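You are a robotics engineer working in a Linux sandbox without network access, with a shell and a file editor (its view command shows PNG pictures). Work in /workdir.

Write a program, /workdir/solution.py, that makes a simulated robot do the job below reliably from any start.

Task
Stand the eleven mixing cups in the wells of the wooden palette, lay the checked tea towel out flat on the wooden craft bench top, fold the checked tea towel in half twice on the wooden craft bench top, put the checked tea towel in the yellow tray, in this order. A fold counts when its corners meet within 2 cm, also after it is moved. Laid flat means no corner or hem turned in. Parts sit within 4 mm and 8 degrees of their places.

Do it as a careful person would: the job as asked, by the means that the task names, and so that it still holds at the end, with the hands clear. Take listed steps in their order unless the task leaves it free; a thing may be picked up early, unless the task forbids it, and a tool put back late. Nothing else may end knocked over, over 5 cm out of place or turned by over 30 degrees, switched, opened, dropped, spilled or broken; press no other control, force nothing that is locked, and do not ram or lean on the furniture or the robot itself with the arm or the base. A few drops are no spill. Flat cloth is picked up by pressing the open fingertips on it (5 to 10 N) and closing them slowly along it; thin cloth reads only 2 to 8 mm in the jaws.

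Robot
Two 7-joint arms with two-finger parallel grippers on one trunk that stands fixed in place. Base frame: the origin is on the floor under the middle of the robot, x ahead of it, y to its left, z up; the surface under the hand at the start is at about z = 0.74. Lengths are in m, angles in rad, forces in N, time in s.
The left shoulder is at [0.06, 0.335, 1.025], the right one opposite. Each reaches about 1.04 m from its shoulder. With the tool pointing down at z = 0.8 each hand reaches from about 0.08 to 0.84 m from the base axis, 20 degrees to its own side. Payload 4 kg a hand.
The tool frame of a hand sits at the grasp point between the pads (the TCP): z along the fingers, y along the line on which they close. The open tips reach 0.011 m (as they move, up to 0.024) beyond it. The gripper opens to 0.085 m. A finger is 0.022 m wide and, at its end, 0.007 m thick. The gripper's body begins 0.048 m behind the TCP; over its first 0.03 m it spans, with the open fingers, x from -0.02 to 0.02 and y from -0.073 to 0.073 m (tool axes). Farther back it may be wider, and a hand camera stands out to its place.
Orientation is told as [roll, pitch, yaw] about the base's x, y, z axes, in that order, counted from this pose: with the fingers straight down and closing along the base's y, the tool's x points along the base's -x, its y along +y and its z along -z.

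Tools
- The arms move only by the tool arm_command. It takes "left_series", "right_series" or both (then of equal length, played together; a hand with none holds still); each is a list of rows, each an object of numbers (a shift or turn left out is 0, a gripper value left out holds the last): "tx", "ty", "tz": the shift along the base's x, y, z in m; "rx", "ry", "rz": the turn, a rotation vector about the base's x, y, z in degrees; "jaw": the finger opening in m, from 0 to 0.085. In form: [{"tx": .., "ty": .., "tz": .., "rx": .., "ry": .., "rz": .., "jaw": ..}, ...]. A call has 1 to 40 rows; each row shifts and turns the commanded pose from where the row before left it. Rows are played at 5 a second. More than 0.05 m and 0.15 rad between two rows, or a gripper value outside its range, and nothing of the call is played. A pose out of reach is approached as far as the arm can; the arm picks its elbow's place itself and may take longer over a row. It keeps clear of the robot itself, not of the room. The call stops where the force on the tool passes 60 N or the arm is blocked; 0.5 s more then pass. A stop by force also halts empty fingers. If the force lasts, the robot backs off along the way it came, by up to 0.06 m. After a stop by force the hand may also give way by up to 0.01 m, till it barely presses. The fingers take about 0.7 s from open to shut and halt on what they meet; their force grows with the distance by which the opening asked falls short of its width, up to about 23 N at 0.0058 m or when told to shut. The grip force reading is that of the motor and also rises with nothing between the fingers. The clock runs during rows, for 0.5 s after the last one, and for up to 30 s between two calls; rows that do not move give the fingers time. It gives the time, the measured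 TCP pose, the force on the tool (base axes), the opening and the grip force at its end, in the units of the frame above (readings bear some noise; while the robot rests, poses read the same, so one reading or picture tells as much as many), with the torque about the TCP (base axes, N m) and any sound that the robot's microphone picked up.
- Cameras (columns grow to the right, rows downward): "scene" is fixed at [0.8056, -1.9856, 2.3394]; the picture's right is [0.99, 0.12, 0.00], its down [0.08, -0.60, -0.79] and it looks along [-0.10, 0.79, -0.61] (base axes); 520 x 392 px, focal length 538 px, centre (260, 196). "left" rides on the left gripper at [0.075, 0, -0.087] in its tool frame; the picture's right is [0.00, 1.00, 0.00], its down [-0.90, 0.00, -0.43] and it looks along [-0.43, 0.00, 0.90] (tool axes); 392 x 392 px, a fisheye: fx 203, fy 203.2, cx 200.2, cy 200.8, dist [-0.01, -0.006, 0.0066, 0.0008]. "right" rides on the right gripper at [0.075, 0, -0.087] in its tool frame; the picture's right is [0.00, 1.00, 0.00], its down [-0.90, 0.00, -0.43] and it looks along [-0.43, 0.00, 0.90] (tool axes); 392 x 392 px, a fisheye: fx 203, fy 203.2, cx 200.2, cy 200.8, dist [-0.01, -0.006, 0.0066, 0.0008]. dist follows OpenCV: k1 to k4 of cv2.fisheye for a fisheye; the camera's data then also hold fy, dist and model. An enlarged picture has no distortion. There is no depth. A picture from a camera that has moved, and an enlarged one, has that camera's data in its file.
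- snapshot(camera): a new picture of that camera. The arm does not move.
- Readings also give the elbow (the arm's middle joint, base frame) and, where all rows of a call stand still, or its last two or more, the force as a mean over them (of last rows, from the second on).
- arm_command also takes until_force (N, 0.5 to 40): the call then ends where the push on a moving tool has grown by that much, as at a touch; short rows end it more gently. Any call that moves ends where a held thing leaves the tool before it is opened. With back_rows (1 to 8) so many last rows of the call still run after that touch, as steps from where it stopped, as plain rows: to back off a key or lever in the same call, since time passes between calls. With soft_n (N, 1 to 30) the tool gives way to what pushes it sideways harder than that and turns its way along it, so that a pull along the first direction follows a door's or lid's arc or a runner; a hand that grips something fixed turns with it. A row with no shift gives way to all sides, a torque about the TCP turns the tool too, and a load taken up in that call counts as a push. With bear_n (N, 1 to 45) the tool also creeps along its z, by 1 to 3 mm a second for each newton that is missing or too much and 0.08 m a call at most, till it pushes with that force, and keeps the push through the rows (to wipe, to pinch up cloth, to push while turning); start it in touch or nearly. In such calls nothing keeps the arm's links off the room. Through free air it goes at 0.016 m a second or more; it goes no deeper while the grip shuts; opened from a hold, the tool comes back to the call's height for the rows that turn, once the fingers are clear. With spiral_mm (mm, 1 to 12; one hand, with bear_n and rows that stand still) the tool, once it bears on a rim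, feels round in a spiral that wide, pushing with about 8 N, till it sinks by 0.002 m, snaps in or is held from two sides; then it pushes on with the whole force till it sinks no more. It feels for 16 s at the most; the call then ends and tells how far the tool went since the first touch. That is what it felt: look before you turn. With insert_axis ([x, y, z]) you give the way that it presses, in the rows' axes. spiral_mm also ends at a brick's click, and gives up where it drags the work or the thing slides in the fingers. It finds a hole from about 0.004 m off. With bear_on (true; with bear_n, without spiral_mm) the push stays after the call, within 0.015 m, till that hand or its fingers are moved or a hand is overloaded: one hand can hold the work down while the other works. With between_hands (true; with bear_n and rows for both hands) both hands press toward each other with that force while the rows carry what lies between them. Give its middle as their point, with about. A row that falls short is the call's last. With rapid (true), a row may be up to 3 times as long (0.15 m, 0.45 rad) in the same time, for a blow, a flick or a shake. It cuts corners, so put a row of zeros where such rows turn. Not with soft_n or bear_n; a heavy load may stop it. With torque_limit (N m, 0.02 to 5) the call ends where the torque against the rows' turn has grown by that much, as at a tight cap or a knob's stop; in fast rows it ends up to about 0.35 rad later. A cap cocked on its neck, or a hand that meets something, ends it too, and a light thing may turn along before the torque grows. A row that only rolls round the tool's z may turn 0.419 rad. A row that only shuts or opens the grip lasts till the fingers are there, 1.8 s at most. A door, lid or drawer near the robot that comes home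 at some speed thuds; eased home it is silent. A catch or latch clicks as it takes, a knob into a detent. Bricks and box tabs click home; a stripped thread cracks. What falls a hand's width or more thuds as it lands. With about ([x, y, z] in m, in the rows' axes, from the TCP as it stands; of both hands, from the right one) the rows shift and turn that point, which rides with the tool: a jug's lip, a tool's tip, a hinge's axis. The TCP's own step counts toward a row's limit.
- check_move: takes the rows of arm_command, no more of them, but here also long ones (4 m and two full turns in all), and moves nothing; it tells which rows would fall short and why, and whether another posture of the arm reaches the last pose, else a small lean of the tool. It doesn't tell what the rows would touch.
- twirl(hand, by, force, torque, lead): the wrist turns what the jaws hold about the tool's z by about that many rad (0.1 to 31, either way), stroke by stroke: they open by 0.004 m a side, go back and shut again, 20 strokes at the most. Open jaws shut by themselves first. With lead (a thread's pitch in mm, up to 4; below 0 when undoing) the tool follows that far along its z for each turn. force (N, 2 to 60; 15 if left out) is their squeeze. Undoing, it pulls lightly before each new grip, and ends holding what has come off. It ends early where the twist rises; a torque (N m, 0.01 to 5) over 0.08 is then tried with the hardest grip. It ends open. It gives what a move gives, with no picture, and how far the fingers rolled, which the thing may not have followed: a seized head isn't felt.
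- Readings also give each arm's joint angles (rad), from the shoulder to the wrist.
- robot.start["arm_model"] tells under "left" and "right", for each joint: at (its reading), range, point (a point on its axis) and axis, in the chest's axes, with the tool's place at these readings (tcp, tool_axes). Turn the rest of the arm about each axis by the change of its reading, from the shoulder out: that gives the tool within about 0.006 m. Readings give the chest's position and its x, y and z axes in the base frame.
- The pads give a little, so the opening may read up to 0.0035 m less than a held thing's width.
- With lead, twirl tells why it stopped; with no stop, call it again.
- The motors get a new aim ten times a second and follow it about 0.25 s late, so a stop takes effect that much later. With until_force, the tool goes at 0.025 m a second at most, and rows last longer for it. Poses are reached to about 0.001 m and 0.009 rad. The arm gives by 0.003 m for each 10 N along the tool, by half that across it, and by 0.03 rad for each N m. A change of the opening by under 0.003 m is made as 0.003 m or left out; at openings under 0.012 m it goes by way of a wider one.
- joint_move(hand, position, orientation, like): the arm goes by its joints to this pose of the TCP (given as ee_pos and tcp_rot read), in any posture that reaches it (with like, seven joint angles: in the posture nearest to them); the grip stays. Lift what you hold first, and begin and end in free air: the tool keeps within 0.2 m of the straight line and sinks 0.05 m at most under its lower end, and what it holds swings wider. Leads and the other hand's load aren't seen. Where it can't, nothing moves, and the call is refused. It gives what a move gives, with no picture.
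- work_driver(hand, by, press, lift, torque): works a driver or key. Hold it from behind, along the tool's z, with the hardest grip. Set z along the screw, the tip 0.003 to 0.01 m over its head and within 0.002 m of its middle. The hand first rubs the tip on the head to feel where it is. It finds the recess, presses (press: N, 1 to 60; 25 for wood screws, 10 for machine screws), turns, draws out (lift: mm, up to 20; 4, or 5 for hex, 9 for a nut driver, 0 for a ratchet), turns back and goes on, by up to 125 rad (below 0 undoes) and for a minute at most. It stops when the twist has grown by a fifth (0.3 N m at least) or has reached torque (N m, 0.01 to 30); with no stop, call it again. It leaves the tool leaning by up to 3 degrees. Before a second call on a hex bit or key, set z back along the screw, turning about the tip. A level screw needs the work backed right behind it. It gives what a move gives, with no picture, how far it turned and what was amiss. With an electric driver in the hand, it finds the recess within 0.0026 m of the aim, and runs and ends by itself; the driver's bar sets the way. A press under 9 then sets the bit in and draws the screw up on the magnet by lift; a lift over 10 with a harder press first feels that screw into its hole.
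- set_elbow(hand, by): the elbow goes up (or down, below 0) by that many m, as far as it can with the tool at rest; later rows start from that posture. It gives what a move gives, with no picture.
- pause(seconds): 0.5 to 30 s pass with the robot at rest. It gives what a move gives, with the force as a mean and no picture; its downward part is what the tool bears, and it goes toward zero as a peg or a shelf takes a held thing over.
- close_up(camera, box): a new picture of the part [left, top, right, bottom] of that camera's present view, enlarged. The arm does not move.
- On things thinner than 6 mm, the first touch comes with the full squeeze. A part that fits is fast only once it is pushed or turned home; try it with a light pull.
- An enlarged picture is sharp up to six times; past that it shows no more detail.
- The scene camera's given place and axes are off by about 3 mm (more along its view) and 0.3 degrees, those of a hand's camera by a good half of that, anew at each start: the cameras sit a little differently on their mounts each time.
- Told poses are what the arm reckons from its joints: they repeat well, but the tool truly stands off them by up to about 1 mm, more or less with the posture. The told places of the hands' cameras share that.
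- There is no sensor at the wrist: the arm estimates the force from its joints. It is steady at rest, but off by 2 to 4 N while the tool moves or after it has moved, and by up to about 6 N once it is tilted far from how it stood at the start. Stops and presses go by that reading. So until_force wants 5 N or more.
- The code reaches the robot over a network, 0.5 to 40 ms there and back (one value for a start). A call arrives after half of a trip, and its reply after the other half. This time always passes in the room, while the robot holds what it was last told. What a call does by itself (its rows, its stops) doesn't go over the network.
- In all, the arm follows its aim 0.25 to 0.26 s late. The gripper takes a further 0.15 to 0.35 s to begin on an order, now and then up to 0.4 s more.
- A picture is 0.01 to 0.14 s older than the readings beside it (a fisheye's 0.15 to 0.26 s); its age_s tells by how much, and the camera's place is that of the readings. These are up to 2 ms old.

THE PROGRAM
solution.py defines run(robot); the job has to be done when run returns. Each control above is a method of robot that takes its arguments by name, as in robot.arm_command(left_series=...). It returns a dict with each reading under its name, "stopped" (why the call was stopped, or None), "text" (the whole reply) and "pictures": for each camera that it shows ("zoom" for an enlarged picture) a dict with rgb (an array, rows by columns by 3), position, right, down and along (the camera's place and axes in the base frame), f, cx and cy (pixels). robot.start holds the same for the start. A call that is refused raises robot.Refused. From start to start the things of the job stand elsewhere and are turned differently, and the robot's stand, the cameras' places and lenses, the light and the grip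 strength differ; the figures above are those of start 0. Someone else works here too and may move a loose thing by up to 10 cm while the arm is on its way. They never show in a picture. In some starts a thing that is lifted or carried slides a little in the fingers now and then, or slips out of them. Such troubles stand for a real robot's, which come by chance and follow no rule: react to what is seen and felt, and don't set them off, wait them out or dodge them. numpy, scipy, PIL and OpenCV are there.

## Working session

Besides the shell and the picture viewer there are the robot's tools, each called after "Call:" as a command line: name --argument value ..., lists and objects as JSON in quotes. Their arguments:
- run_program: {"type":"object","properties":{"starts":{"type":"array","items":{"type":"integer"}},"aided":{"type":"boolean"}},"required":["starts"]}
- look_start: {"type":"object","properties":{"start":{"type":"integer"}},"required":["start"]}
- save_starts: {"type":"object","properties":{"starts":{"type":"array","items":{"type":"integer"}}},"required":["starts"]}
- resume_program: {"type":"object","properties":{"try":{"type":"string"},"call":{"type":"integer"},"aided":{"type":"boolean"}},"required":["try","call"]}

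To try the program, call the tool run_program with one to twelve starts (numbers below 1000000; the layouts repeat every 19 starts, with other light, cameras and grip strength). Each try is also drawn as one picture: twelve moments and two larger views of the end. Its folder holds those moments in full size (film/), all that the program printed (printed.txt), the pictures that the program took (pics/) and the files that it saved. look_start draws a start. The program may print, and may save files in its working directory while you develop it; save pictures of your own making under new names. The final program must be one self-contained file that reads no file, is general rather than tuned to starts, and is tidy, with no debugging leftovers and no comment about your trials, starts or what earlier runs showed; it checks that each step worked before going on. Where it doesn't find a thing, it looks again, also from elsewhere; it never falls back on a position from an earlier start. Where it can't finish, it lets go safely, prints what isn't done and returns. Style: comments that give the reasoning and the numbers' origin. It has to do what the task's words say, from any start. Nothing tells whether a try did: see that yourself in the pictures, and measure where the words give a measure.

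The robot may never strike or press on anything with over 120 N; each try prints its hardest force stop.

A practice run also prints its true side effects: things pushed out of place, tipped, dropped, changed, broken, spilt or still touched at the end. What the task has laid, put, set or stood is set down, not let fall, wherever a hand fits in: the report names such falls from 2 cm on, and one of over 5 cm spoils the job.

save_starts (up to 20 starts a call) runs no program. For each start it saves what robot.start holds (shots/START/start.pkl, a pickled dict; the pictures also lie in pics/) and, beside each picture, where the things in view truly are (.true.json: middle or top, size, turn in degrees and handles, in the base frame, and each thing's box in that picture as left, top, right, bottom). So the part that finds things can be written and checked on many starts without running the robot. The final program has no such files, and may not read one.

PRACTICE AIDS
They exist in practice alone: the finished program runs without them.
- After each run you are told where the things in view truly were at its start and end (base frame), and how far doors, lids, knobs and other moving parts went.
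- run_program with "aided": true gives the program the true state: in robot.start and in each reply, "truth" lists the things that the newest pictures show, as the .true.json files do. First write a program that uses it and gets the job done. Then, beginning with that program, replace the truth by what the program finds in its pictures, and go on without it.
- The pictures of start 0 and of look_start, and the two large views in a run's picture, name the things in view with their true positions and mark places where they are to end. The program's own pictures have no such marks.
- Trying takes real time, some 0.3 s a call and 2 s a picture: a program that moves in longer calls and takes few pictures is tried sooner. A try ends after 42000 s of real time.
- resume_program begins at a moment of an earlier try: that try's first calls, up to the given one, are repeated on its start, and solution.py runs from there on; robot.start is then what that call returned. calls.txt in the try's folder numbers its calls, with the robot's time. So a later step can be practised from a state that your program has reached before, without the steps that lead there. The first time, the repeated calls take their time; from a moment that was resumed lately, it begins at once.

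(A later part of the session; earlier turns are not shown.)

```bash
cd /workdir; cat src/p7*
```

```text
# ----------------------------------------------------------------------------------------
# Handling the towel
# ----------------------------------------------------------------------------------------

PINCH_FORCE = 9       # the upper end of the 5 to 10 N that flat cloth wants
PLEAT_OPENING = 0.04  # a narrower pinch raises too little cloth, a wider one bunches it
CORNER_INSET = 0.035  # a corner pinched within 2.5 cm of its point may stay creased for good
LEAST_SPAN = 0.21     # at 0.185 m the two cameras touch
LEAST_CLEARANCE = 0.015
HEM_FLAP = 0.052      # from the hem to the inner finger; the outer one is just on the cloth


@dataclass
class Lane:
    """The free strip of bench between the board and the tray."""
    edge_x: float
    right_y: float
    tray: Rectangle

    @property
    def left_y(self):
        return self.tray.corners[:, 1].min()

    @property
    def middle(self):
        return np.array([self.place(TOWEL_LENGTH)[0], (self.right_y + self.left_y) / 2])

    def place(self, depth):
        """Where the flat towel's centre belongs if it measures `depth` along x: clear of the
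        bench's edge, the board and the robot, and where either hand reaches its far hem."""
        spare = (TOWEL_LENGTH - depth) / 4
        return np.array([max(self.edge_x + 0.025, 0.36) + spare + depth / 2,
                         max(self.right_y + 0.04 + TOWEL_LENGTH / 2, -0.01)])

    def has_room(self, point):
        """Whether a finger can come down here, on the bench or in the tray."""
        in_lane = self.right_y + 0.01 < point[1] < self.left_y + 0.1 and point[0] > self.edge_x + 0.008
        from_tray = self.tray.outside(point)
        return from_tray < -0.018 or (in_lane and from_tray > 0.015)


@dataclass
class Grip:
    """Where a hand pinches up a pleat."""
    hand: str
    point: np.ndarray
    along: np.ndarray   # the pleat's direction; the cloth hangs straight if it faces the other hand
    inward: np.ndarray  # from the hem into the cloth; zero where there is no hem to go by
    opening: float
    flap: float = 0.0   # the cloth between the hem and the inner finger
    heading: float = None  # if the hand is to keep it; else it turns to face the other hand
    lean: int = 0       # towards the heading, as far as the reach allows
    twist: float = 0.0  # added to the heading while it pinches
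    top: float = 0.0    # how high the cloth may be piled there
    travel: tuple = (0.0, 0.0)  # how far it is to slide, for which it needs reach too

    @classmethod
    def on_hem(cls, hand, hem_point, along, cloth_point, opening, flap):
        """One finger behind the other as seen from the hem."""
        inward = np.sign(cross(along, cloth_point - hem_point)) * direction(bearing(along) + 90)
        return cls(hand, hem_point + (flap - opening / 2) * inward, along, inward, opening, flap)

    @classmethod
    def on_tip(cls, hand, tip, inward, depth=0.055, opening=0.055):
        """Crosswise, this far in from a tip. Wide open, it takes hold of any number of layers."""
        return cls(hand, tip.point + depth * inward, inward, np.zeros(2), opening, top=0.1 * depth)

    @classmethod
    def on_corner(cls, hand, corner, inset):
        if not corner.real:
            return cls.on_tip(hand, corner, corner.inward, 0.05)
        along, across = corner.hems
        return cls.on_hem(hand, corner.point + inset * along, along, corner.point + across,
                          PLEAT_OPENING, HEM_FLAP)

    def fingers(self):
        """Where the two open tips come down."""
        out = (self.opening + FINGER_THICKNESS) / 2 * direction(bearing(self.along) + self.twist + 90)
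        return self.point + [out, -out]

    def headings(self):
        """The heading for pinching, and the one that turns the pleat to the other hand. The
        camera goes on the inner side unless the wrist's range of 175 degrees forbids it."""
        if self.heading is not None:
            return self.heading + self.twist, self.heading
        for flip in (0, 180):
            facing = (flip - 90) * SIDE[self.hand]
            heading = wrap(bearing(self.along) + flip, facing)
            if abs(heading - azimuth(self.hand, self.point)) < 155:
                break
        return heading, facing

    def pose(self, height):
        """With the open tips this high over the bench. Both tips must press alike, so the hand
        may lean only about the line on which they close."""
        heading = self.headings()[0]
        for lean in sorted(range(-30, 35, 5), key=lambda lean: abs(lean - self.lean)):
            z = BENCH_Z + height + FINGER_WIDTH / 2 * abs(direction(lean)[1])
            pose = tool_pose(at_height(self.point, z), heading, lean, offset=(0, 0, tip_length(self.opening)))
            if in_reach(self.hand, pose) and in_reach(self.hand, shifted(pose, *self.travel)):
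                return pose
        raise Trouble(f"the {self.hand} hand cannot pinch at {np.round(self.point, 2)}")


class Ridge:
    """A pleat right across the towel, which both hands move as one piece and lay along a way."""

    def __init__(self, grips, way):
        self.grips, self.way = grips, way
        self.middle = (grips[0].point + grips[1].point) / 2
        # It turns square to the way; in doubt so that the left hand comes to the left.
        angle = wrap(bearing(grips[0].point - grips[1].point), 90)
        self.turn = wrap(bearing(way) + 90, 90 + 0.7 * (angle - 90), 180) - angle

    def pose(self, grip, middle, height, tilt=0.0, turned=1.0):
        """At a station: the middle between the fingertips, their height, how far the crest is
        tilted forwards, and how much of the turn is made."""
        turn = Rotation.from_euler("z", turned * self.turn, degrees=True)
        roll = Rotation.from_rotvec(tilt * np.cross(UP, at_height(self.way, 0)), degrees=True)
        heading = grip.heading + grip.twist * (height == 0)
        axes = (roll * turn).as_matrix() @ tool_axes(tool_pose(np.zeros(3), heading, grip.lean))
        corner = FINGER_WIDTH / 2 * abs(axes[2, 0])
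        from_middle = turn.apply(at_height(grip.point - self.middle, 0))
        tip = at_height(middle, BENCH_Z + height + corner) + from_middle
        return pose_of(tip - axes @ SHUT_TIP, axes, grip.heading + turned * self.turn)

    def paths(self, stations):
        return {grip.hand: [self.pose(grip, *station) for station in stations] for grip in self.grips}

    def can_follow(self, stations):
        """The last joint ends at 175 degrees, and it must spin where the wrist is nearly straight."""
        for station in stations:
            poses = {grip.hand: self.pose(grip, *station) for grip in self.grips}
            bends, twists = np.transpose([wrist_angles(hand, pose) for hand, pose in poses.items()])
            if bends.min() < 10 or np.abs(twists).max() > 155 or clearance(poses) < LEAST_CLEARANCE \
                    or not all(in_reach(hand, pose) for hand, pose in poses.items()):
                return False
        return True


class ClothHands:
    """What the hands can do with the towel."""

    def __init__(self, eyes, lane):
        self.eyes, self.arms, self.lane = eyes, eyes.arms, lane
        self.held = {}
        self.track = lane.middle[1]  # the y between the hands while they hold the towel spread
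        self.drawn = None  # the way in which it was drawn out, if one hand put it down last
        self.looking = None  # the hand whose camera took the last view

    def rest(self, hand):
        self.arms.move({hand: resting_pose(hand, -90 * SIDE[hand])}, rapid=True)

    def look(self, spot=None, height=0.43, z=CLOTH_Z):
        """A sharp top view of the whole towel, which is searched for if it is not at the spot.
        The right camera is the calibrated one, but only the left one gets over the tray."""
        lane = self.lane
        search = [lane.place(TOWEL_LENGTH), lane.tray.centre, lane.middle - [0, 0.3], lane.middle + [0.2, 0]]
        spot = search.pop(0) if spot is None else spot
        for centrings in (2, 1, 0):
            view = None
            while view is None:
                hand = "left" if spot[1] > lane.left_y - 0.05 else "right"
                hand = OTHER[hand] if hand in self.held else hand
                poses = {hand: viewing_pose(hand, spot, height, -90 * SIDE[hand])}
                if not self.held:
                    poses[OTHER[hand]] = resting_pose(OTHER[hand], 90 * SIDE[hand])
                self.arms.move(poses, jaw=JAW_MAX, rapid=True)
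                pictures = [self.eyes.snapshot(hand)]
                try:
                    view = TowelView(pictures, (lane.edge_x - 0.02, spot[1] - 0.4),
                                     (1.0, spot[1] + 0.4), lane.edge_x)
                except OutOfSight:
                    if self.held or not search:
                        raise
                    spot = search.pop(0)
            low, high = view.edge.min(axis=0) - 0.025, view.edge.max(axis=0) + 0.025
            if self.held or not centrings or not view.cut_off.any():
                break
            spot = 0.85 * (low + high) / 2 + 0.15 * view.edge[view.cut_off].mean(axis=0)
        self.looking = hand
        pictures += self.eyes.tiles(hand, low, high, z)
        view = TowelView(pictures, low, high, lane.edge_x, z)
        dev_towel(view, pictures, lane)  # DEV
        return view

    def tip_height(self, view, corner, spot, height):
        """How high a corner's tip stands over the plane of the last view, or 0 if that does not
        show. The same camera looks at it again, from this high above another spot."""
        hand, low, high = self.looking, corner.point - 0.11, corner.point + 0.11
        aside = shifted(resting_pose(OTHER[hand], 90 * SIDE[hand]), y=-0.03 * SIDE[hand], z=0.05)
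        over = viewing_pose(hand, spot, height, -90 * SIDE[hand])
        self.arms.move({hand: over, OTHER[hand]: aside}, rapid=True)
        picture = self.eyes.close_up(hand, low, high, view.z)
        dump('tip', picture=picture, low=low, high=high, corner=corner.point, inward=corner.inward, z=view.z)  # DEV
        try:
            return view.tip_height(corner, TowelView([picture], low, high, self.lane.edge_x, view.z))
        except OutOfSight:
            log('  NO TIP')  # DEV
            return 0.0

    def can_pinch(self, grips, onward=None):
        """Whether the hands can take these grips, and go on along paths."""
        try:
            paths = {grip.hand: [grip.pose(0.09), grip.pose(0.0)] for grip in grips}
        except Trouble:
            return False
        poses = {hand: resting_pose(hand, -90 * SIDE[hand]) for hand in HANDS}
        poses.update({hand: self.arms.aim[hand] for hand in self.held})
        poses.update({hand: path[-1] for hand, path in paths.items()})
        if clearance(poses) < LEAST_CLEARANCE:
            return False
        for hand, path in (onward or {}).items():
            paths[hand] += path
        fingers = np.vstack([grip.fingers() for grip in grips])
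        return all(map(self.lane.has_room, fingers)) and self.arms.can_move(paths)

    def approach(self, grips):
        self.arms.move({grip.hand: grip.pose(0.09) for grip in grips}, rapid=True,
                       jaw={grip.hand: grip.opening for grip in grips})
        self.arms.move({grip.hand: [grip.pose(grip.top + height) for height in (0.025, 0.012, 0.005)]
                        for grip in grips})

    def slide(self, grips, *shifts):
        """Press the open tips on the cloth and slide it: it clings to them better than to the
        bench. Each of the shifts holds one vector for each grip, counted from its start."""
        self.approach(grips)
        hands = [grip.hand for grip in grips]
        self.arms.set_jaws(hands, *[grips[0].opening] * 3, bear_n=6)
        self.arms.move({hand: [shifted(self.arms.aim[hand], *shift) for shift in path]
                        for hand, *path in zip(hands, *shifts)}, step=0.015, bear_n=6)
        log('slid', [self.arms.force(h) for h in hands])  # DEV
        self.arms.shift(hands, z=0.08)

    def press_tip(self, corner):
        """Stroke the shut fingers outwards over a corner whose tip stands up, and press it down."""
        hand = "left" if corner.point[1] > self.lane.middle[1] else "right"
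        grip = Grip(hand, corner.point + 0.032 * corner.inward, direction(bearing(corner.inward) + 90),
                    np.zeros(2), 0.0, travel=-0.024 * corner.inward)
        log('== press', corner.point)  # DEV
        self.rest(OTHER[hand])
        if self.can_pinch([grip]):
            self.approach([grip])
            self.arms.shift([hand], *grip.travel, step=0.006)
            self.arms.set_jaws([hand], 0, 0, 0, bear_n=6)
            log('pressed', self.arms.force(hand), self.tip(hand))  # DEV
            self.arms.shift([hand], z=0.08)

    def pinch(self, grips):
        """Press the open tips on the cloth and shut them slowly. At a hem the hand moves inward
        as they shut, so that the inner finger stands still and pins the towel where it lies."""
        arms = self.arms
        self.approach(grips)
        steps = round(max(grip.opening for grip in grips) / 0.005)
        pressing = 6 + round(max(grip.top for grip in grips) / 0.003)  # it creeps 3 mm a row
        series = {}
        for grip in grips:
            widths = np.linspace(grip.opening, 0, steps + 1)[1:]
            # A row without any shift would wait a second for the fingers.
            shift = at_height(grip.inward * grip.opening / 2 / steps, -0.0001)
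            closing = [dict(zip(ROW_KEYS, shift.tolist()), jaw=width) for width in widths.tolist()]
            series[f"{grip.hand}_series"] = [{"jaw": grip.opening}] * pressing + closing + [{"jaw": 0}] * 3
        stopped = arms.call("arm_command", **series, bear_n=PINCH_FORCE)["stopped"]
        for grip in grips:
            arms.resync(grip.hand)
            self.held[grip.hand] = grip
        log('pinched', [(g.hand, g.point, arms.opening(g.hand), arms.force(g.hand), arms.aim[g.hand][2]) for g in grips])  # DEV
        if stopped:
            self.let_go(grip.hand for grip in grips)
            raise Slipped(stopped)
        self.check_hold(0.0013)
        arms.shift([grip.hand for grip in grips], z=0.02, step=0.011)
        log('  lifted', [arms.opening(g.hand) for g in grips])  # DEV
        self.check_hold(0.0013)
        self.drawn = np.zeros(2)

    def check_hold(self, least=0.0005, hands=None):
        """Two layers keep the jaws 1.5 mm or more apart; empty, they read 0."""
        for hand in hands or self.held:
            if self.arms.opening(hand) < least:
                raise Slipped(f"the {hand} hand holds no cloth")

    def let_go(self, hands):
        hands = list(hands)
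        self.arms.set_jaws(hands, 0.055)
        for hand in hands:
            self.held.pop(hand, None)
        self.arms.shift(hands, z=0.08, step=0.025)

    def holding_pose(self, hand, xy, height):
        return reaching_pose(hand, at_height(xy, BENCH_Z + height), self.held[hand].headings()[1], SHUT_TIP)

    def side_by_side(self, span, *stations):
        """Paths of both hands, a span apart, through stations given as (x, height)."""
        return {hand: [self.holding_pose(hand, (x, self.track + SIDE[hand] * span / 2), height)
                       for x, height in stations] for hand in HANDS}

    def plan_ridge(self, orders, opening, way, stations, twist=0.0):
        """How to hold a ridge at its two ends, which may go to the left and right hand in any of
        the given orders: with the hands as upright as they can be if they are to take it through
        the stations without touching each other. Returns None if there is no way."""
        for leans in sorted(itertools.product(range(0, 40, 10), repeat=2), key=np.linalg.norm):
            for ends, flips in itertools.product(orders, itertools.product((1, -1), repeat=2)):
                grips = []
                for hand, point, lean, flip in zip(HANDS, ends, leans, flips):
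                    along = flip * unit(np.mean(ends, axis=0) - point)
                    heading = wrap(bearing(along), azimuth(hand, point))
                    grips.append(Grip(hand, point, along, np.zeros(2), opening,
                                      heading=heading, lean=flip * lean, twist=twist))
                ridge = Ridge(grips, way)
                if ridge.can_follow([(ridge.middle, 0, 0, 0), *stations]) \
                        and self.can_pinch(grips, ridge.paths(stations)):
                    log('  ridge', [(g.hand, g.point, round(g.heading), g.lean) for g in grips])  # DEV
                    return ridge
        return None

    def carry(self, ridge, stations):
        self.arms.move(ridge.paths(stations), step=0.02)
        log('  tips', [self.tip(h) for h in self.held], [self.arms.opening(h) for h in self.held]); log_towel('carried')  # DEV
        self.check_hold()

    def leave(self, ridge):
        """Open the jaws a little and draw them off forwards, so that the ridge tips over that way."""
        self.arms.set_jaws(HANDS, 0.03)
        self.held.clear()
        self.arms.move({hand: [shifted(self.arms.aim[hand], *ahead * ridge.way, up)
                               for ahead, up in ((0.04, 0.025), (0.06, 0.09))] for hand in HANDS}, step=0.015)

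    def tip(self, hand):
        pose = self.arms.pose(hand)
        return pose[:3] + tool_axes(pose) @ SHUT_TIP

    def span(self):
        return np.linalg.norm(self.tip("left") - self.tip("right"))

    def diagonal(self, hand):
        """The far and the near end of a hand's longest way across the lane."""
        side, y = SIDE[hand], self.lane.middle[1]
        return np.array([[0.74, y - 0.13 * side], [max(self.lane.edge_x + 0.03, 0.33), y + 0.22 * side]])

    def trail(self, hand):
        """Let the towel hang from one hand, so that a corner is lowest, and draw it across the
        lane on a shallow slope: friction rolls that corner out flat. Returns the way drawn."""
        start, end = self.diagonal(hand)
        clear = TOWEL_DIAGONAL + 0.01
        self.arms.move({hand: [self.holding_pose(hand, self.lane.middle, 0.3),
                               self.holding_pose(hand, start, clear)]})
        log_towel('hang')  # DEV
        self.arms.move({hand: [self.holding_pose(hand, start, clear - 0.06),
                               self.holding_pose(hand, (start + end) / 2, 0.28),
                               self.holding_pose(hand, end, 0.13)]}, step=0.035)
        self.check_hold()
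        return start, end

    def put_down(self, hand):
        """Draw the towel out on the bench at its full length, and let go."""
        far, near = self.diagonal(hand)
        self.arms.move({hand: [self.holding_pose(hand, far + share * (near - far), height)
                               for share, height in ((0.85, 0.34), (0.1, 0.03))]})
        self.let_go([hand])
        self.drawn = unit(far - near)

    def laying_start(self, way):
        """The x at which the towel hangs before it is laid away from the robot (1) or towards it."""
        return self.lane.middle[0] + (-0.24 if way > 0 else 0.27)

    def hang(self, span, x):
        """Lift the towel clear with both hands. They swing into line about their middle, so
        that they keep their distance."""
        paths = self.side_by_side(span, (self.lane.middle[0], 0.25), (x, TOWEL_LENGTH))
        halfway = {hand: (self.arms.aim[hand] + paths[hand][0]) / 2 for hand in HANDS}
        apart = (halfway["left"] - halfway["right"])[:3]
        for hand in HANDS:
            paths[hand].insert(0, shifted(halfway[hand], *SIDE[hand] * (span * unit(apart) - apart) / 2))
        self.arms.move(paths)
        self.check_hold()

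    def stretch(self, way):
        """Hang the towel and draw it taut; returns a span at which it is just slack again. That
        may pull it out of a hand, so it is done far from the bench's edges."""
        self.hang(max(self.span() - 0.015, LEAST_SPAN), self.lane.middle[0])
        more = (TOWEL_DIAGONAL - self.span()) / 2
        apart = {hand: self.holding_pose(hand, self.tip(hand)[:2] + [0, SIDE[hand] * more], TOWEL_LENGTH)
                 for hand in HANDS}
        self.arms.move(apart, step=0.005, until_force=6)
        log('  stretched', self.span(), self.arms.force('left'), self.arms.force('right')); log_towel()  # DEV
        self.check_hold()
        span = max(self.span() - 0.012, LEAST_SPAN)
        self.arms.move(self.side_by_side(span, (self.lane.middle[0], TOWEL_LENGTH),
                                         (self.laying_start(way), TOWEL_LENGTH)))
        return span

    def draw_over_edge(self, span, depth):
        """Let the lower hem hang 4 cm below the bench top and draw it up over the near edge,
        which catches and opens a tip that is tucked under too tightly to roll out."""
        edge, low = self.lane.edge_x, depth - HEM_FLAP - 0.045
        out = (edge - 0.028, low + 0.07)
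        drawing = self.side_by_side(span, out, (out[0], low), (edge + 0.035, low), (edge + 0.15, low + 0.01))
        if self.arms.can_move(drawing):
            log('== edge')  # DEV
            self.arms.move(self.side_by_side(span, out), step=0.02)
            self.check_hold()
            self.arms.move(drawing, step=0.01)

    def lay(self, way, span, depth, end):
        """Lay down the towel, which hangs `depth` low, while the hands move to x = `end`: away
        from the robot (way 1) or towards it (way -1)."""
        start, _, z = self.tip("left")
        if all(grip.flap for grip in self.held.values()):  # going back a little spreads the flap
            last = [(end + way * 0.02, 0.028), (end + way * 0.01, 0.012), (end - way * 0.008, 0.004)]
        else:  # a corner may dangle under a hand, and is not to be creased
            last = [(end - way * 0.03, 0.03), (end, 0.018)]
        self.arms.move(self.side_by_side(span, (start, min(depth - 0.02, z - BENCH_Z)), *last), step=0.03)
        log_towel('laid')  # DEV
        self.check_hold()
        self.let_go(HANDS)
```

```bash
cd /workdir; cat src/p5* src/p9*; cat dev/hooks.py dev/y3.py
```

```text
# ----------------------------------------------------------------------------------------
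# Standing the cups in the wells, with the right hand
# ----------------------------------------------------------------------------------------

CUP_OPENING = 0.048    # 7 mm to spare on either side of the rim
CUP_SQUEEZE = 0.02     # well under the cup's width, so that empty jaws read differently
CUP_RELEASE = 0.041    # no wider, for the neighbouring rims are only 18 mm away
# The pads close about a point 5 mm from the cup's centre towards its mouth, and the tips
# reach 7 mm past it. That keeps them 3 mm or more off the palette and the board.
GRIP_ON_AXIS = 0.005
GRIP_IN_TOOL = (0.0, 0.0, tip_length(2 * RIM_RADIUS) - 0.007)
LEAN_RANGE = -30, 60   # beyond these the camera or the gripper's body would touch the board


@dataclass
class CupGrip:
    cup: Cup
    heading: float
    lean: float
    righted: float = 0.0  # by how much its tilt is to be lessened

    @property
    def pose(self):
        return tool_pose(self.cup.centre + GRIP_ON_AXIS * self.cup.axis, self.heading, self.lean,
                         offset=GRIP_IN_TOOL)

    @property
    def mouth_sign(self):
        """1 if the mouth points to the camera's side of the hand, else -1."""
        return 1 if abs(wrap(self.cup.towards - self.heading)) < 90 else -1

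    def moved(self, xy, support_z, heading):
        """The same hold with the cup righted and resting somewhere else."""
        cup = Cup.resting(xy, support_z, self.cup.tilt - self.righted,
                          self.cup.towards + heading - self.heading)
        return CupGrip(cup, heading, self.lean + self.mouth_sign * self.righted)


def plan_grip(cup, others, palette):
    """The best way to take a cup. One that does not stand is taken across its axis, so that
    leaning the hand rights it; the last 25 degrees it tips upright by itself."""
    standing = cup.tilt == 0
    middle = azimuth("right", cup.centre)
    headings = range(-90, 91, 15) if standing else wrap(cup.towards + np.array([0, 180]), middle)
    options = []
    for heading, lean in itertools.product(headings, range(LEAN_RANGE[0], 35, 5)):
        grip = CupGrip(cup, heading, lean)
        if abs(heading - middle) > 160 or not in_reach("right", grip.pose):
            continue
        swing = LEAN_RANGE[1] - lean if grip.mouth_sign > 0 else lean - LEAN_RANGE[0]
        # If it cannot be righted in one go, it is laid on its side on the board.
        grip.righted = min(swing, cup.tilt if cup.tilt - swing < 25 else max(cup.tilt - 90, 0))
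        # The backs of the open fingers, which are up to 11 mm thick at the height of a rim.
        backs = np.array([(x, y) for x in (-0.011, 0, 0.011) for y in (-0.035, 0.035)])
        backs = cup.centre[:2] + backs @ [direction(heading), direction(heading + 90)]
        gaps = [np.linalg.norm(backs - other.centre[:2], axis=1).min() - RIM_RADIUS
                for other in others]
        if palette.outside(cup.centre) > 0:
            gaps.append(palette.outside(backs).min())
        crowding = max(0.0, 0.006 - min(gaps, default=1.0))
        cost = (cup.tilt - grip.righted + lean ** 2 / 40 + 0.02 * abs(heading) + 4000 * crowding)
        options.append((cost, grip))
    if not options:
        raise Trouble("a cup is out of reach")
    return min(options, key=lambda option: option[0])[1]


def distance_to_way(points, start, end):
    along = unit(end - start)
    offsets = np.reshape(points, (-1, 2)) - start
    passed = np.clip(offsets @ along, 0, np.linalg.norm(end - start))
    return np.linalg.norm(offsets - np.outer(passed, along), axis=1)


class CupJob:
    def __init__(self, eyes):
        self.eyes, self.arms = eyes, eyes.arms
        self.board, view = find_board(eyes)
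        self.edge_x = near_edge(view)
        self.palette = calibrate(eyes, palette_on(self.board, view))
        self.cups = []  # all that are known and not in the hand
        self.mistaken = 0  # how many proved not to be there, on a close look

    def from_well(self, xy):
        return np.linalg.norm(well_centres(self.palette) - xy[:2], axis=1).min()

    def support_z(self, xy):
        """A cup that stands beside an edge keeps a whole radius from it."""
        if self.palette.outside(xy) < BASE_RADIUS / 2:
            return WELL_FLOOR_Z if self.from_well(xy) < WELL_RADIUS else PALETTE_Z
        return BOARD_Z if self.board.outside(xy) < BASE_RADIUS / 2 else BENCH_Z

    def is_seated(self, cup):
        """A cup that has entered its well cannot jam; one that has not leans on the edge."""
        return (cup.tilt == 0 and self.from_well(cup.centre) < 0.0035
                and abs(cup.centre[2] - CUP_HEIGHT / 2 - WELL_FLOOR_Z) < 0.003)

    @property
    def seated(self):
        return sum(map(self.is_seated, self.cups))

    def look_at(self, xy):
        """The cup at a point, or None. Its apparent size tells its distance only within 3 %, so
        an upright one is put on its support, along the line of sight to its rim."""
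        near = at_height(xy, self.support_z(xy) + CUP_HEIGHT / 2)
        picture = self.eyes.close_up("right", xy - 0.04, xy + 0.04, near[2])
        dump('cup', pictures=[picture], guess=near)  # DEV
        cup = CupPicture(picture, near).cup_near(xy, self.support_z(xy))
        if cup is None or cup.centre[0] < self.edge_x - 0.003:
            return None
        eye, rim = picture["position"], cup.centre + CUP_HEIGHT / 2 * cup.axis
        support_z = self.support_z(cup.centre)
        # Seen from right above, the wall is hidden, and the tilt is known only within 12 degrees.
        upright = cup.tilt < (7 if unit(eye - rim)[2] < 0.95 else 15)
        if upright and rim[2] - CUP_HEIGHT - support_z < 0.03 * (eye[2] - rim[2]):
            return Cup.resting(along_ray(eye, rim, support_z + CUP_HEIGHT), support_z)
        return Cup(cup.centre) if upright else cup

    def survey(self):
        """Find all the cups, if need be from several places round the board."""
        board, view = find_board(self.eyes, self.board.centre)
        if np.abs(board.corners - self.board.corners).max() > 0.008:  # somebody has moved it
            self.board = board
            self.palette, _ = fit_wells(self.eyes, palette_on(board, view), 0)
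        begun, self.cups = bool(self.cups), []
        if begun:  # aslant, since from right above a cup that leans in its well may pass for upright
            spot = self.palette.centre - (0.15, 0)
            self.arms.move({"right": viewing_pose("right", spot, 0.25, -90)}, rapid=True)
            self.note_cups_at(well_centres(self.palette))
        for offset in ((-0.05, 0), (0, 0.18), (-0.18, 0.1), (-0.1, -0.18), (0.15, -0.1), (0.1, 0.35)):
            if len(self.cups) >= len(WELLS) + self.mistaken or self.seated == len(WELLS):
                break
            spot = board.centre + offset
            self.arms.move({"right": viewing_pose("right", spot, 0.38, -90)}, rapid=True)
            view = TopView([self.eyes.snapshot("right")], spot - 0.35, spot + 0.35, BENCH_Z, 0.0015)
            dump('survey', pictures=[self.eyes.last['right'][0]], edge_x=self.edge_x)  # DEV
            self.note_cups_at(xy for xy in grey_spots(view, self.edge_x)
                              if board.outside(xy) < 0.08 + np.linalg.norm(offset))
        log('survey', len(self.cups), self.seated, [round(1000 * self.from_well(c.centre), 1) for c in self.cups if self.palette.outside(c.centre) < 0])  # DEV

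    def note_cups_at(self, points):
        for xy in points:
            cup = self.look_at(xy) if self.room_at(xy) > 0.02 else None
            if cup and self.room_at(cup.centre) > 0.02:
                self.cups.append(cup)

    def room_at(self, xy):
        """The distance to the nearest cup's centre."""
        return min((np.linalg.norm(cup.centre[:2] - xy[:2]) for cup in self.cups), default=1.0)

    def holds_cup(self):
        return 0.024 < self.arms.opening("right") < 0.039

    def check_hold(self):
        if not self.holds_cup():
            raise Slipped("the hand holds no cup")

    def aim_at(self, cup):
        """Look from just above the grip until the cup is seen where the hand aims. Returns the
        grip, or None if no cup is there."""
        self.cups = [other for other in self.cups if other is not cup]
        grip = plan_grip(cup, self.cups, self.palette)
        for _ in range(4):
            aimed = grip.pose
            self.arms.move({"right": shifted(aimed, z=0.055)}, jaw=0.06, rapid=True)
            cup = self.look_at(cup.centre[:2])
            if cup is None:
                return None
            grip = plan_grip(cup, self.cups, self.palette)
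            if np.all(np.abs(grip.pose - aimed) < [0.006, 0.006, 0.006, 16, 6, 6]):
                break
        return grip

    def take(self, grip):
        log('take', grip); dev_true_cup(grip.cup)  # DEV
        self.arms.move({"right": shifted(grip.pose, z=0.035)}, jaw=CUP_OPENING)
        if not self.arms.move({"right": grip.pose}, until_force=10):
            raise Trouble("a finger met something on its way down to a cup")
        self.arms.set_jaws(["right"], 0.036, CUP_SQUEEZE)
        log('  holds', self.arms.opening('right'))  # DEV
        self.check_hold()

    def carry(self, grip, goal):
        """Bring the held cup to just above its goal, as low as the things on the way allow, so
        that it has not far to fall if it slips."""
        near = distance_to_way([cup.centre[:2] for cup in self.cups],
                               grip.cup.centre[:2], goal.cup.centre[:2]) < 0.048
        tops = [cup.centre[2] + cup.height_above_support
                for cup in itertools.compress(self.cups, near)]
        height = max([PALETTE_Z, *tops]) + CUP_HEIGHT / 2 + (0.016 if grip.cup.tilt else 0.008)
        height = max(height, grip.cup.centre[2] + 0.014)
        up, over = (shifted(hold.pose, z=height - hold.cup.centre[2]) for hold in (grip, goal))
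        self.arms.move({"right": up}, step=0.02)
        self.arms.move({"right": over}, step=0.03)
        self.check_hold()

    def let_go(self):
        self.arms.set_jaws(["right"], CUP_RELEASE)
        self.arms.shift(["right"], z=0.05, step=0.02)

    def stand_in_well(self, grip, well):
        goal = grip.moved(well, WELL_FLOOR_Z, 0.0)
        self.carry(grip, goal)
        self.arms.move({"right": goal.pose}, step=0.004, until_force=6)
        log('  inserted', self.arms.pose('right') - goal.pose, self.arms.force('right'))  # DEV
        if self.arms.pose("right")[2] > goal.pose[2] + 0.003:  # it bears on the well's edge
            self.arms.set_jaws(["right"], CUP_SQUEEZE, CUP_SQUEEZE, bear_n=6, spiral_mm=5)
            log('  spiral', self.arms.readings['text'][-300:], self.arms.pose('right') - goal.pose)  # DEV
        self.let_go()
        cup = self.look_at(well)
        if not (cup and self.is_seated(cup)):
            raise Trouble("a cup did not go into its well")
        log('  seated', cup.centre[:2] - well); dev_true_cup(cup)  # DEV
        self.cups.append(cup)

    def set_on_board(self, grip):
        """At the spot with the most room around it."""
        steps = np.linspace(-0.5, 0.5, 25)
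        spots = np.array(list(itertools.product(steps, steps))) * BOARD_SIZE
        spots = self.board.centre + spots @ self.board.axes
        room = [-self.board.outside(spots), self.palette.outside(spots),
                [self.room_at(spot) - RIM_RADIUS for spot in spots]]
        goal = grip.moved(spots[np.argmax(np.min(room, axis=0))], BOARD_Z, -90.0)
        self.carry(grip, goal)
        self.arms.move({"right": goal.pose}, step=0.004, until_force=6)
        log('  set down', goal, self.arms.pose('right') - goal.pose, self.arms.force('right'))  # DEV
        self.let_go()
        self.cups.append(goal.cup if goal.cup.tilt > 45 else Cup(goal.cup.centre))

    def free_hand(self):
        """After a failed step: a cup that is still held is set down where it is."""
        if self.holds_cup():
            depth = self.arms.pose("right")[2] - BENCH_Z - CUP_HEIGHT
            self.arms.shift(["right"], z=-depth, step=0.005, until_force=8)
            self.arms.set_jaws(["right"], CUP_RELEASE)
        if self.arms.pose("right")[2] < BENCH_Z + 0.12:
            self.arms.shift(["right"], z=0.06, step=0.02)

    def fill_wells(self):
        """The far wells first and the nearest cups first, so that the way stays clear. Cups that
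        have fallen over come last, when there is room to right them on the board. Returns
        whether any had to be moved."""
        moved = False
        for _ in range(3 * len(WELLS)):
            loose = [cup for cup in self.cups if not self.is_seated(cup)]
            if not loose or self.seated == len(WELLS):
                break
            grip = self.aim_at(min(loose, key=lambda cup: self.palette.outside(cup.centre)
                                   + (self.board.outside(cup.centre) > 0)))
            if grip is None:
                log('MISTAKEN')  # DEV
                self.mistaken += 1
            elif self.is_seated(grip.cup):  # the closer look counts
                self.cups.append(grip.cup)
            else:
                moved = True
                self.take(grip)
                free = [well for well in well_centres(self.palette) if self.room_at(well) > 0.045]
                if grip.cup.tilt == 0 and free:
                    self.stand_in_well(grip, max(free, key=lambda well: well[0] - 0.1 * well[1]))
                else:
                    self.set_on_board(grip)
        return moved

    def do(self):
        """Until all cups are seen in their wells, with none moved since."""
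        for _ in range(15):
            try:
                self.free_hand()
                self.survey()
                if not self.fill_wells() and self.seated == len(WELLS):
                    self.free_hand()
                    return
            except Trouble as trouble:
                report(trouble)
        self.free_hand()
        raise Trouble(f"only {self.seated} cups are seen in their wells")
# ----------------------------------------------------------------------------------------
# The job
# ----------------------------------------------------------------------------------------

STEPS = STAND, SPREAD, FOLD, PUT_AWAY = ("stand the cups in the wells", "lay the towel out flat",
                                         "fold the towel twice", "put the towel in the tray")


class TowelJob:
    """The tray is slid aside to make room for the flat towel, and put back afterwards."""

    def __init__(self, eyes, board, edge_x, done):
        self.eyes, self.done = eyes, done
        eyes.arms.move({"right": resting_pose("right", 90)}, rapid=True)
        tray, _ = find_tray(eyes)
        self.lane = Lane(edge_x, board.corners[:, 1].max(), tray)
        self.hands = ClothHands(eyes, self.lane)
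        self.tray_home = tray
        # The hands need 0.08 m beside the flat towel; at first the whole lane may be only 0.26 m wide.
        left_y = self.lane.place(TOWEL_WIDTH)[1] + TOWEL_LENGTH / 2 + 0.08
        spare = max(left_y + TRAY_SIZE[1] / 2 - tray.centre[1], 0)
        self.tray_aside = Rectangle(tray.centre + [0, spare], 0.0, TRAY_SIZE)

    def may_start_afresh(self):
        return self.eyes.arms.time < TIME_LIMIT - 500

    def move_tray(self, goal):
        recover(self.hands)
        self.hands.rest("right")
        tray, _ = find_tray(self.eyes, self.lane.tray.centre)
        self.lane.tray = slide_tray(self.eyes, tray, goal)

    def check_folds(self, packet):
        """A fold that is amiss cannot be mended. Only if there is no time to spread the towel
        afresh is it put away as it is."""
        self.done.discard(FOLD)
        # Seen aslant from behind, a tip that stands up juts out beyond the layers below it.
        corner = packet.corner
        standing = self.hands.tip_height(packet.view, corner, corner.point + (0.2, 0.035) @ corner.hems, 0.2)
        gap = packet.corner_gap(3 * LAYER + max(standing, 0))
        log('RESULT standing', round(1000 * standing, 1), 'flat', round(1000 * packet.corner_gap(3 * LAYER), 1), 'est', round(1000 * gap, 1))  # DEV
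        if DEV.get('lenient'): gap = 0 if packet.corner_gap(3 * LAYER) < 0.035 else gap  # DEV
        if packet.is_neat() and gap < CORNER_GAP:
            self.done.add(FOLD)
        elif self.may_start_afresh():
            raise Trouble("the corners of the folded towel do not meet")

    def look_in_tray(self):
        tray = self.lane.tray
        view = self.hands.look(tray.centre, 0.3, TRAY_FLOOR_Z + 4 * LAYER)
        log('in tray by', tray.outside(view.edge).max(), view.box.centre - tray.centre)  # DEV
        if tray.outside(view.edge).max() > 0:
            raise Trouble("the towel is not all in the tray")
        return view

    def put_away(self, packet):
        for _ in range(3):
            # The slanting left hand needs 0.12 m between the towel and the tray.
            view = packet.view
            beside = [view.box.centre[0], view.edge[:, 1].max() + 0.12 + TRAY_SIZE[1] / 2]
            self.move_tray(Rectangle(np.array(beside), 0.0, TRAY_SIZE))
            packet = packet.seen_in(self.hands.look(view.centre, 0.3, PACKET_Z))
            if Carry(self.hands, packet.view).do():
                break
            packet = packet.seen_in(self.hands.look(view.centre, 0.3, PACKET_Z))
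            self.check_folds(packet)
        self.check_folds(packet.seen_in(self.look_in_tray()))
        self.move_tray(self.tray_home)
        self.look_in_tray()
        self.done.add(PUT_AWAY)

    def spread_and_fold_once(self):
        """If the hands cannot fold the towel well as it lies, it is laid again by its best hem.
        That is a long one, and then either half can go on top."""
        for particular in (True, True, False):
            self.done.discard(SPREAD)
            view = spread(self.hands)
            log('FLAT')  # DEV
            if lies_flat(view, FLAT_MISFIT + 0.07):
                self.done.add(SPREAD)
            strip = fold_once(self.hands, TopLayer.of_flat(view), particular)
            if strip:
                return strip
            log('== NO PLAN')  # DEV
            lay_afresh(self.hands, view)
        raise Trouble("the two hands find no room on the flat towel")

    def attempt(self):
        self.done.discard(FOLD)
        self.move_tray(self.tray_aside)
        packet = fold_again(self.hands, self.spread_and_fold_once())
        self.check_folds(packet)
        self.put_away(packet)

    def do(self):
        for _ in range(10):
            try:
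                self.attempt()
                return
            except Trouble as trouble:
                if isinstance(trouble, Stuck) or not self.may_start_afresh():
                    print(f"Leaving the towel, because {trouble}.")
                    break
                report(trouble)
        self.done.discard(FOLD)
        self.move_tray(self.tray_home)


def withdraw(arms):
    """Set down whatever a hand may still hold, let go and clear the bench."""
    for hand in HANDS:
        try:
            if arms.opening(hand) > 0.0005 and arms.readings[f"{hand}_gripper_force"] > 5:
                height = arms.aim[hand][2] - BENCH_Z - tip_length(0.0)
                arms.shift([hand], z=0.01 - height, until_force=8)
                arms.set_jaws([hand], arms.opening(hand) + 0.012)
            arms.shift([hand], z=max(BENCH_Z + 0.2 - arms.aim[hand][2], 0.0))
        except Trouble as trouble:
            print(f"The {hand} hand stays where it is, because {trouble}.")


def run(robot):
    eyes = Eyes(Arms(robot))
    done = set()
    try:
        for hand in reversed(HANDS):
            eyes.arms.go_home(hand)
            eyes.balance(hand)
        eyes.arms.move({"left": resting_pose("left")}, rapid=True)
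        cups = CupJob(eyes)
        cups.do()
        dev_cups_result(eyes, cups)  # DEV
        done.add(STAND)
        towel = TowelJob(eyes, cups.board, cups.edge_x, done)
        DEV['towel'] = towel  # DEV
        towel.do()
        towel.hands.rest("left")
        done.discard(STAND)
        cups.do()  # the swinging towel may have brushed one
        dev_cups_result(eyes, cups)  # DEV
        done.add(STAND)
    except Trouble as trouble:
        print(f"Stopping, because {trouble}.")
        log('STOP', trouble)  # DEV
        withdraw(eyes.arms)
    for step in STEPS:
        print(f"{'Done' if step in done else 'NOT done'}: {step}.")
# ---- dev hooks ----
import time as _time, pickle as _pickle
_T0=_time.time(); _LOG=open('log.txt','a',buffering=1); DEV=dict(t=0,calls=0,truth=[],n=0)
np.set_printoptions(precision=4,suppress=True,linewidth=200,legacy='1.25')
def log(*a):
    print(f"[{DEV['calls']} {DEV['t']:.0f}s {_time.time()-_T0:.0f}r]",*[round(x,4) if isinstance(x,float) else x for x in a],file=_LOG)
def dev_call(c,args,r):
    DEV['calls']+=1; DEV['t']=r.get('t',DEV['t'])
    if r.get('truth'): DEV['truth']=r['truth']
    x=[f'{k}: {v}' for k,v in r.items() if 'out of reach' in k or 'fall short' in k or 'sound' in k or 'hear' in k]
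    if r.get('left_elbow',[0,0])[1]>max(DEV.get('el',0)+0.02,0.40): DEV['el']=r['left_elbow'][1]; log('  ELBOW y',DEV['el'])
    if r['stopped'] or x and c!='set_elbow': log('  !!',c,(r['stopped'] or '')[:110],*[s[:200] for s in x])
def true_thing(name):
    return next((t for t in DEV['truth'] if name in t['name']),None)
def log_towel(tag=''):
    t=true_thing('tea towel')
    if t: log('  TRUE',tag,t['own_corners'],t['lies_open'],t['top_z'])
def dump(tag,**data):
    DEV['n']+=1; _pickle.dump(dict(data,truth=DEV['truth']),open(f"d{DEV['n']:03d}_{tag}.pkl",'wb'))
def show(tag,view,lines=(),texts=()):
    DEV['n']+=1; im=view.rgb[...,::-1].copy()
    px=lambda p: np.round((np.asarray(p)[...,:2]-view.low)[...,::-1]/view.cell).astype(np.int32)
    for pts,col in lines: cv2.polylines(im,[px(pts)],False,col,1,cv2.LINE_AA)
    for p,s in texts:
        for col,th in(((0,0,0),3),((255,255,255),1)): cv2.putText(im,s,tuple(int(v) for v in np.minimum(px(p)+4,[im.shape[1]-8*len(s),im.shape[0]-3])),0,0.45,col,th)
    cv2.imwrite(f"v{DEV['n']:03d}_{tag}_{DEV['calls']}.jpg",im)
def scene_shot(arms,p,r=0.3):
    try: scene_shot_(arms,p,r)
    except Exception as e: log('no scene shot',repr(e)[:60])
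def scene_shot_(arms,p,r=0.3):
    if 'sc' not in DEV: DEV['sc']=arms.robot.start['pictures'].get('scene') or arms.call('snapshot',camera='scene')['pictures']['scene']
    c=DEV['sc']; u,v=project(c,p); w=c['f']*r/camera_coordinates(c,p)[2]
    rep=arms.call('close_up',camera='scene',box=[float(x) for x in(max(0,u-w*1.3),max(0,v-w),min(520,u+w*1.3),min(392,v+w))])
    DEV['n']+=1; cv2.imwrite(f"v{DEV['n']:03d}_scene_{DEV['calls']}.jpg",rep['pictures']['zoom']['rgb'][...,::-1])
def hand_shot(arms,h,tag,box=(110,130,290,310)):
    rep=arms.call('close_up',camera=h,box=np.clip(box,0,392).tolist())
    DEV['n']+=1; cv2.imwrite(f"v{DEV['n']:03d}_{tag}_{DEV['calls']}.jpg",rep['pictures']['zoom']['rgb'][...,::-1])
def dev_towel(view,pictures,lane,tag='towel'):
    dump(tag,pictures=pictures,low=view.low,high=view.xy[-1,-1],edge_x=lane.edge_x); DEV['n']-=1
    C=view.corners; t=true_thing('tea towel')
    L=[([k.point+0.02*k.hems[0],k.point,k.point+0.02*k.hems[1]],(0,160,0) if k.real else (0,255,255)) for k in C]
    L+=[([e.point+0.006*e.hems[1] for e in h.ends],(255,128,0)) for h in view.hems]
    if t: L+=[([np.array(q[:2])+0.004*direction(a) for a in range(0,361,45)],(255,0,0)) for q in t['own_corners']]
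    show(tag,view,L,[(k.point,f'{k.stripes.count(1)}:{k.misfit:.2f}') for k in C if k.misfit<0.45])
    log('look',[(k.point.round(3).tolist(),k.stripes.count(1),round(k.misfit,2)) for k in C if k.misfit<0.45],'hems',list({(id(h.ends[0])):round(h.length/CHECK,1) for h in view.hems[::-1]}.values())); log_towel()
import os as _os
START=int(__import__('re').findall(r'start(\d+)',_os.getcwd())[0]) if 'start' in _os.getcwd() else -1
RNG=np.random.default_rng(abs(START))
class OutOfTime(Exception): pass
def dev_budget():
    if _time.time()-_T0>DEV.get('budget',1e9): raise OutOfTime()
def true_cups(): return [t for t in DEV['truth'] if 'mixing' in t['name']]
def dev_true_cup(cup):
    T=sorted(true_cups(),key=lambda t:np.linalg.norm(t['centre']-cup.centre))
    if T: log('  ERR',((cup.centre-T[0]['centre'])*1000).round(1),round(cup.tilt),T[0]['tilt'])
def dev_gap(view,body,box):
    t=true_thing('tea towel'); g=None
    if t:
        C=np.array(t['own_corners']); D=np.linalg.norm(C[:,None]-C,axis=-1)*1000; g=np.sort(D[np.triu_indices(4,1)]).round()[[0,1] if view.share>0.4 else [0,2,5]]
    log('RESULT',g,'share',round(view.share,3),'body',(body*1000).round(),'box',(box*1000).round())
def dev_cups_result(eyes,cups):
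    if not DEV['truth']: return log('CUPS done')
    eyes.snapshot('right'); tp=true_thing('palette')
    W=well_centres(Rectangle(np.array(tp['centre'][:2]),tp['yaw'],PALETTE_SIZE) if tp else cups.palette); T=true_cups()
    log('CUPS',len(T),bool(tp),max(np.linalg.norm(t['centre'][:2]-W,axis=1).min() for t in T),sorted({t['centre'][2] for t in T}),max(t['tilt'] for t in T))
def both_shots(arms,tag):
    for h in HANDS: hand_shot(arms,h,tag,(100,120,300,320))
    log_towel(tag)
OPT=dict(depth=[0.04,0.05],leans=[(35,15,0,-10,-15),(42,32,22,17,15)])
_S=[727,728,730,731,733,738,740,742,743,745,746,747]
PICK=dict(depth={s:i%2 for i,s in enumerate(_S)},leans={s:i//2%2 for i,s in enumerate(_S)})
def dev_choice(k):
    o=OPT[k]; v=o[PICK[k][START] if START in PICK.get(k,{}) else RNG.integers(len(o))]
    if len(o)>1: log('  VARIANT',k,v)
    return v
def dev_tips(view,heights):
    t=true_thing('tea towel'); z=None
    if t:
        C=np.array(t['own_corners']); z=[round(1000*C[np.argmin(np.linalg.norm(C[:,:2]-c.point,axis=1)),2]-741) for c in view.outer_corners]
    log('  TIPS',(1000*np.array(heights)).round(1),z)

_run=run
def run(robot):
    import traceback
    DEV['budget']=BUDGET
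    try:
        _run(robot); log('JOB END')
        while _time.time()-_T0<BUDGET-2200 and DEV['t']<1500: DEV['towel'].do()
    except OutOfTime: log('END budget')
    except Exception: log('CRASH',traceback.format_exc()); raise
BUDGET=6000
```

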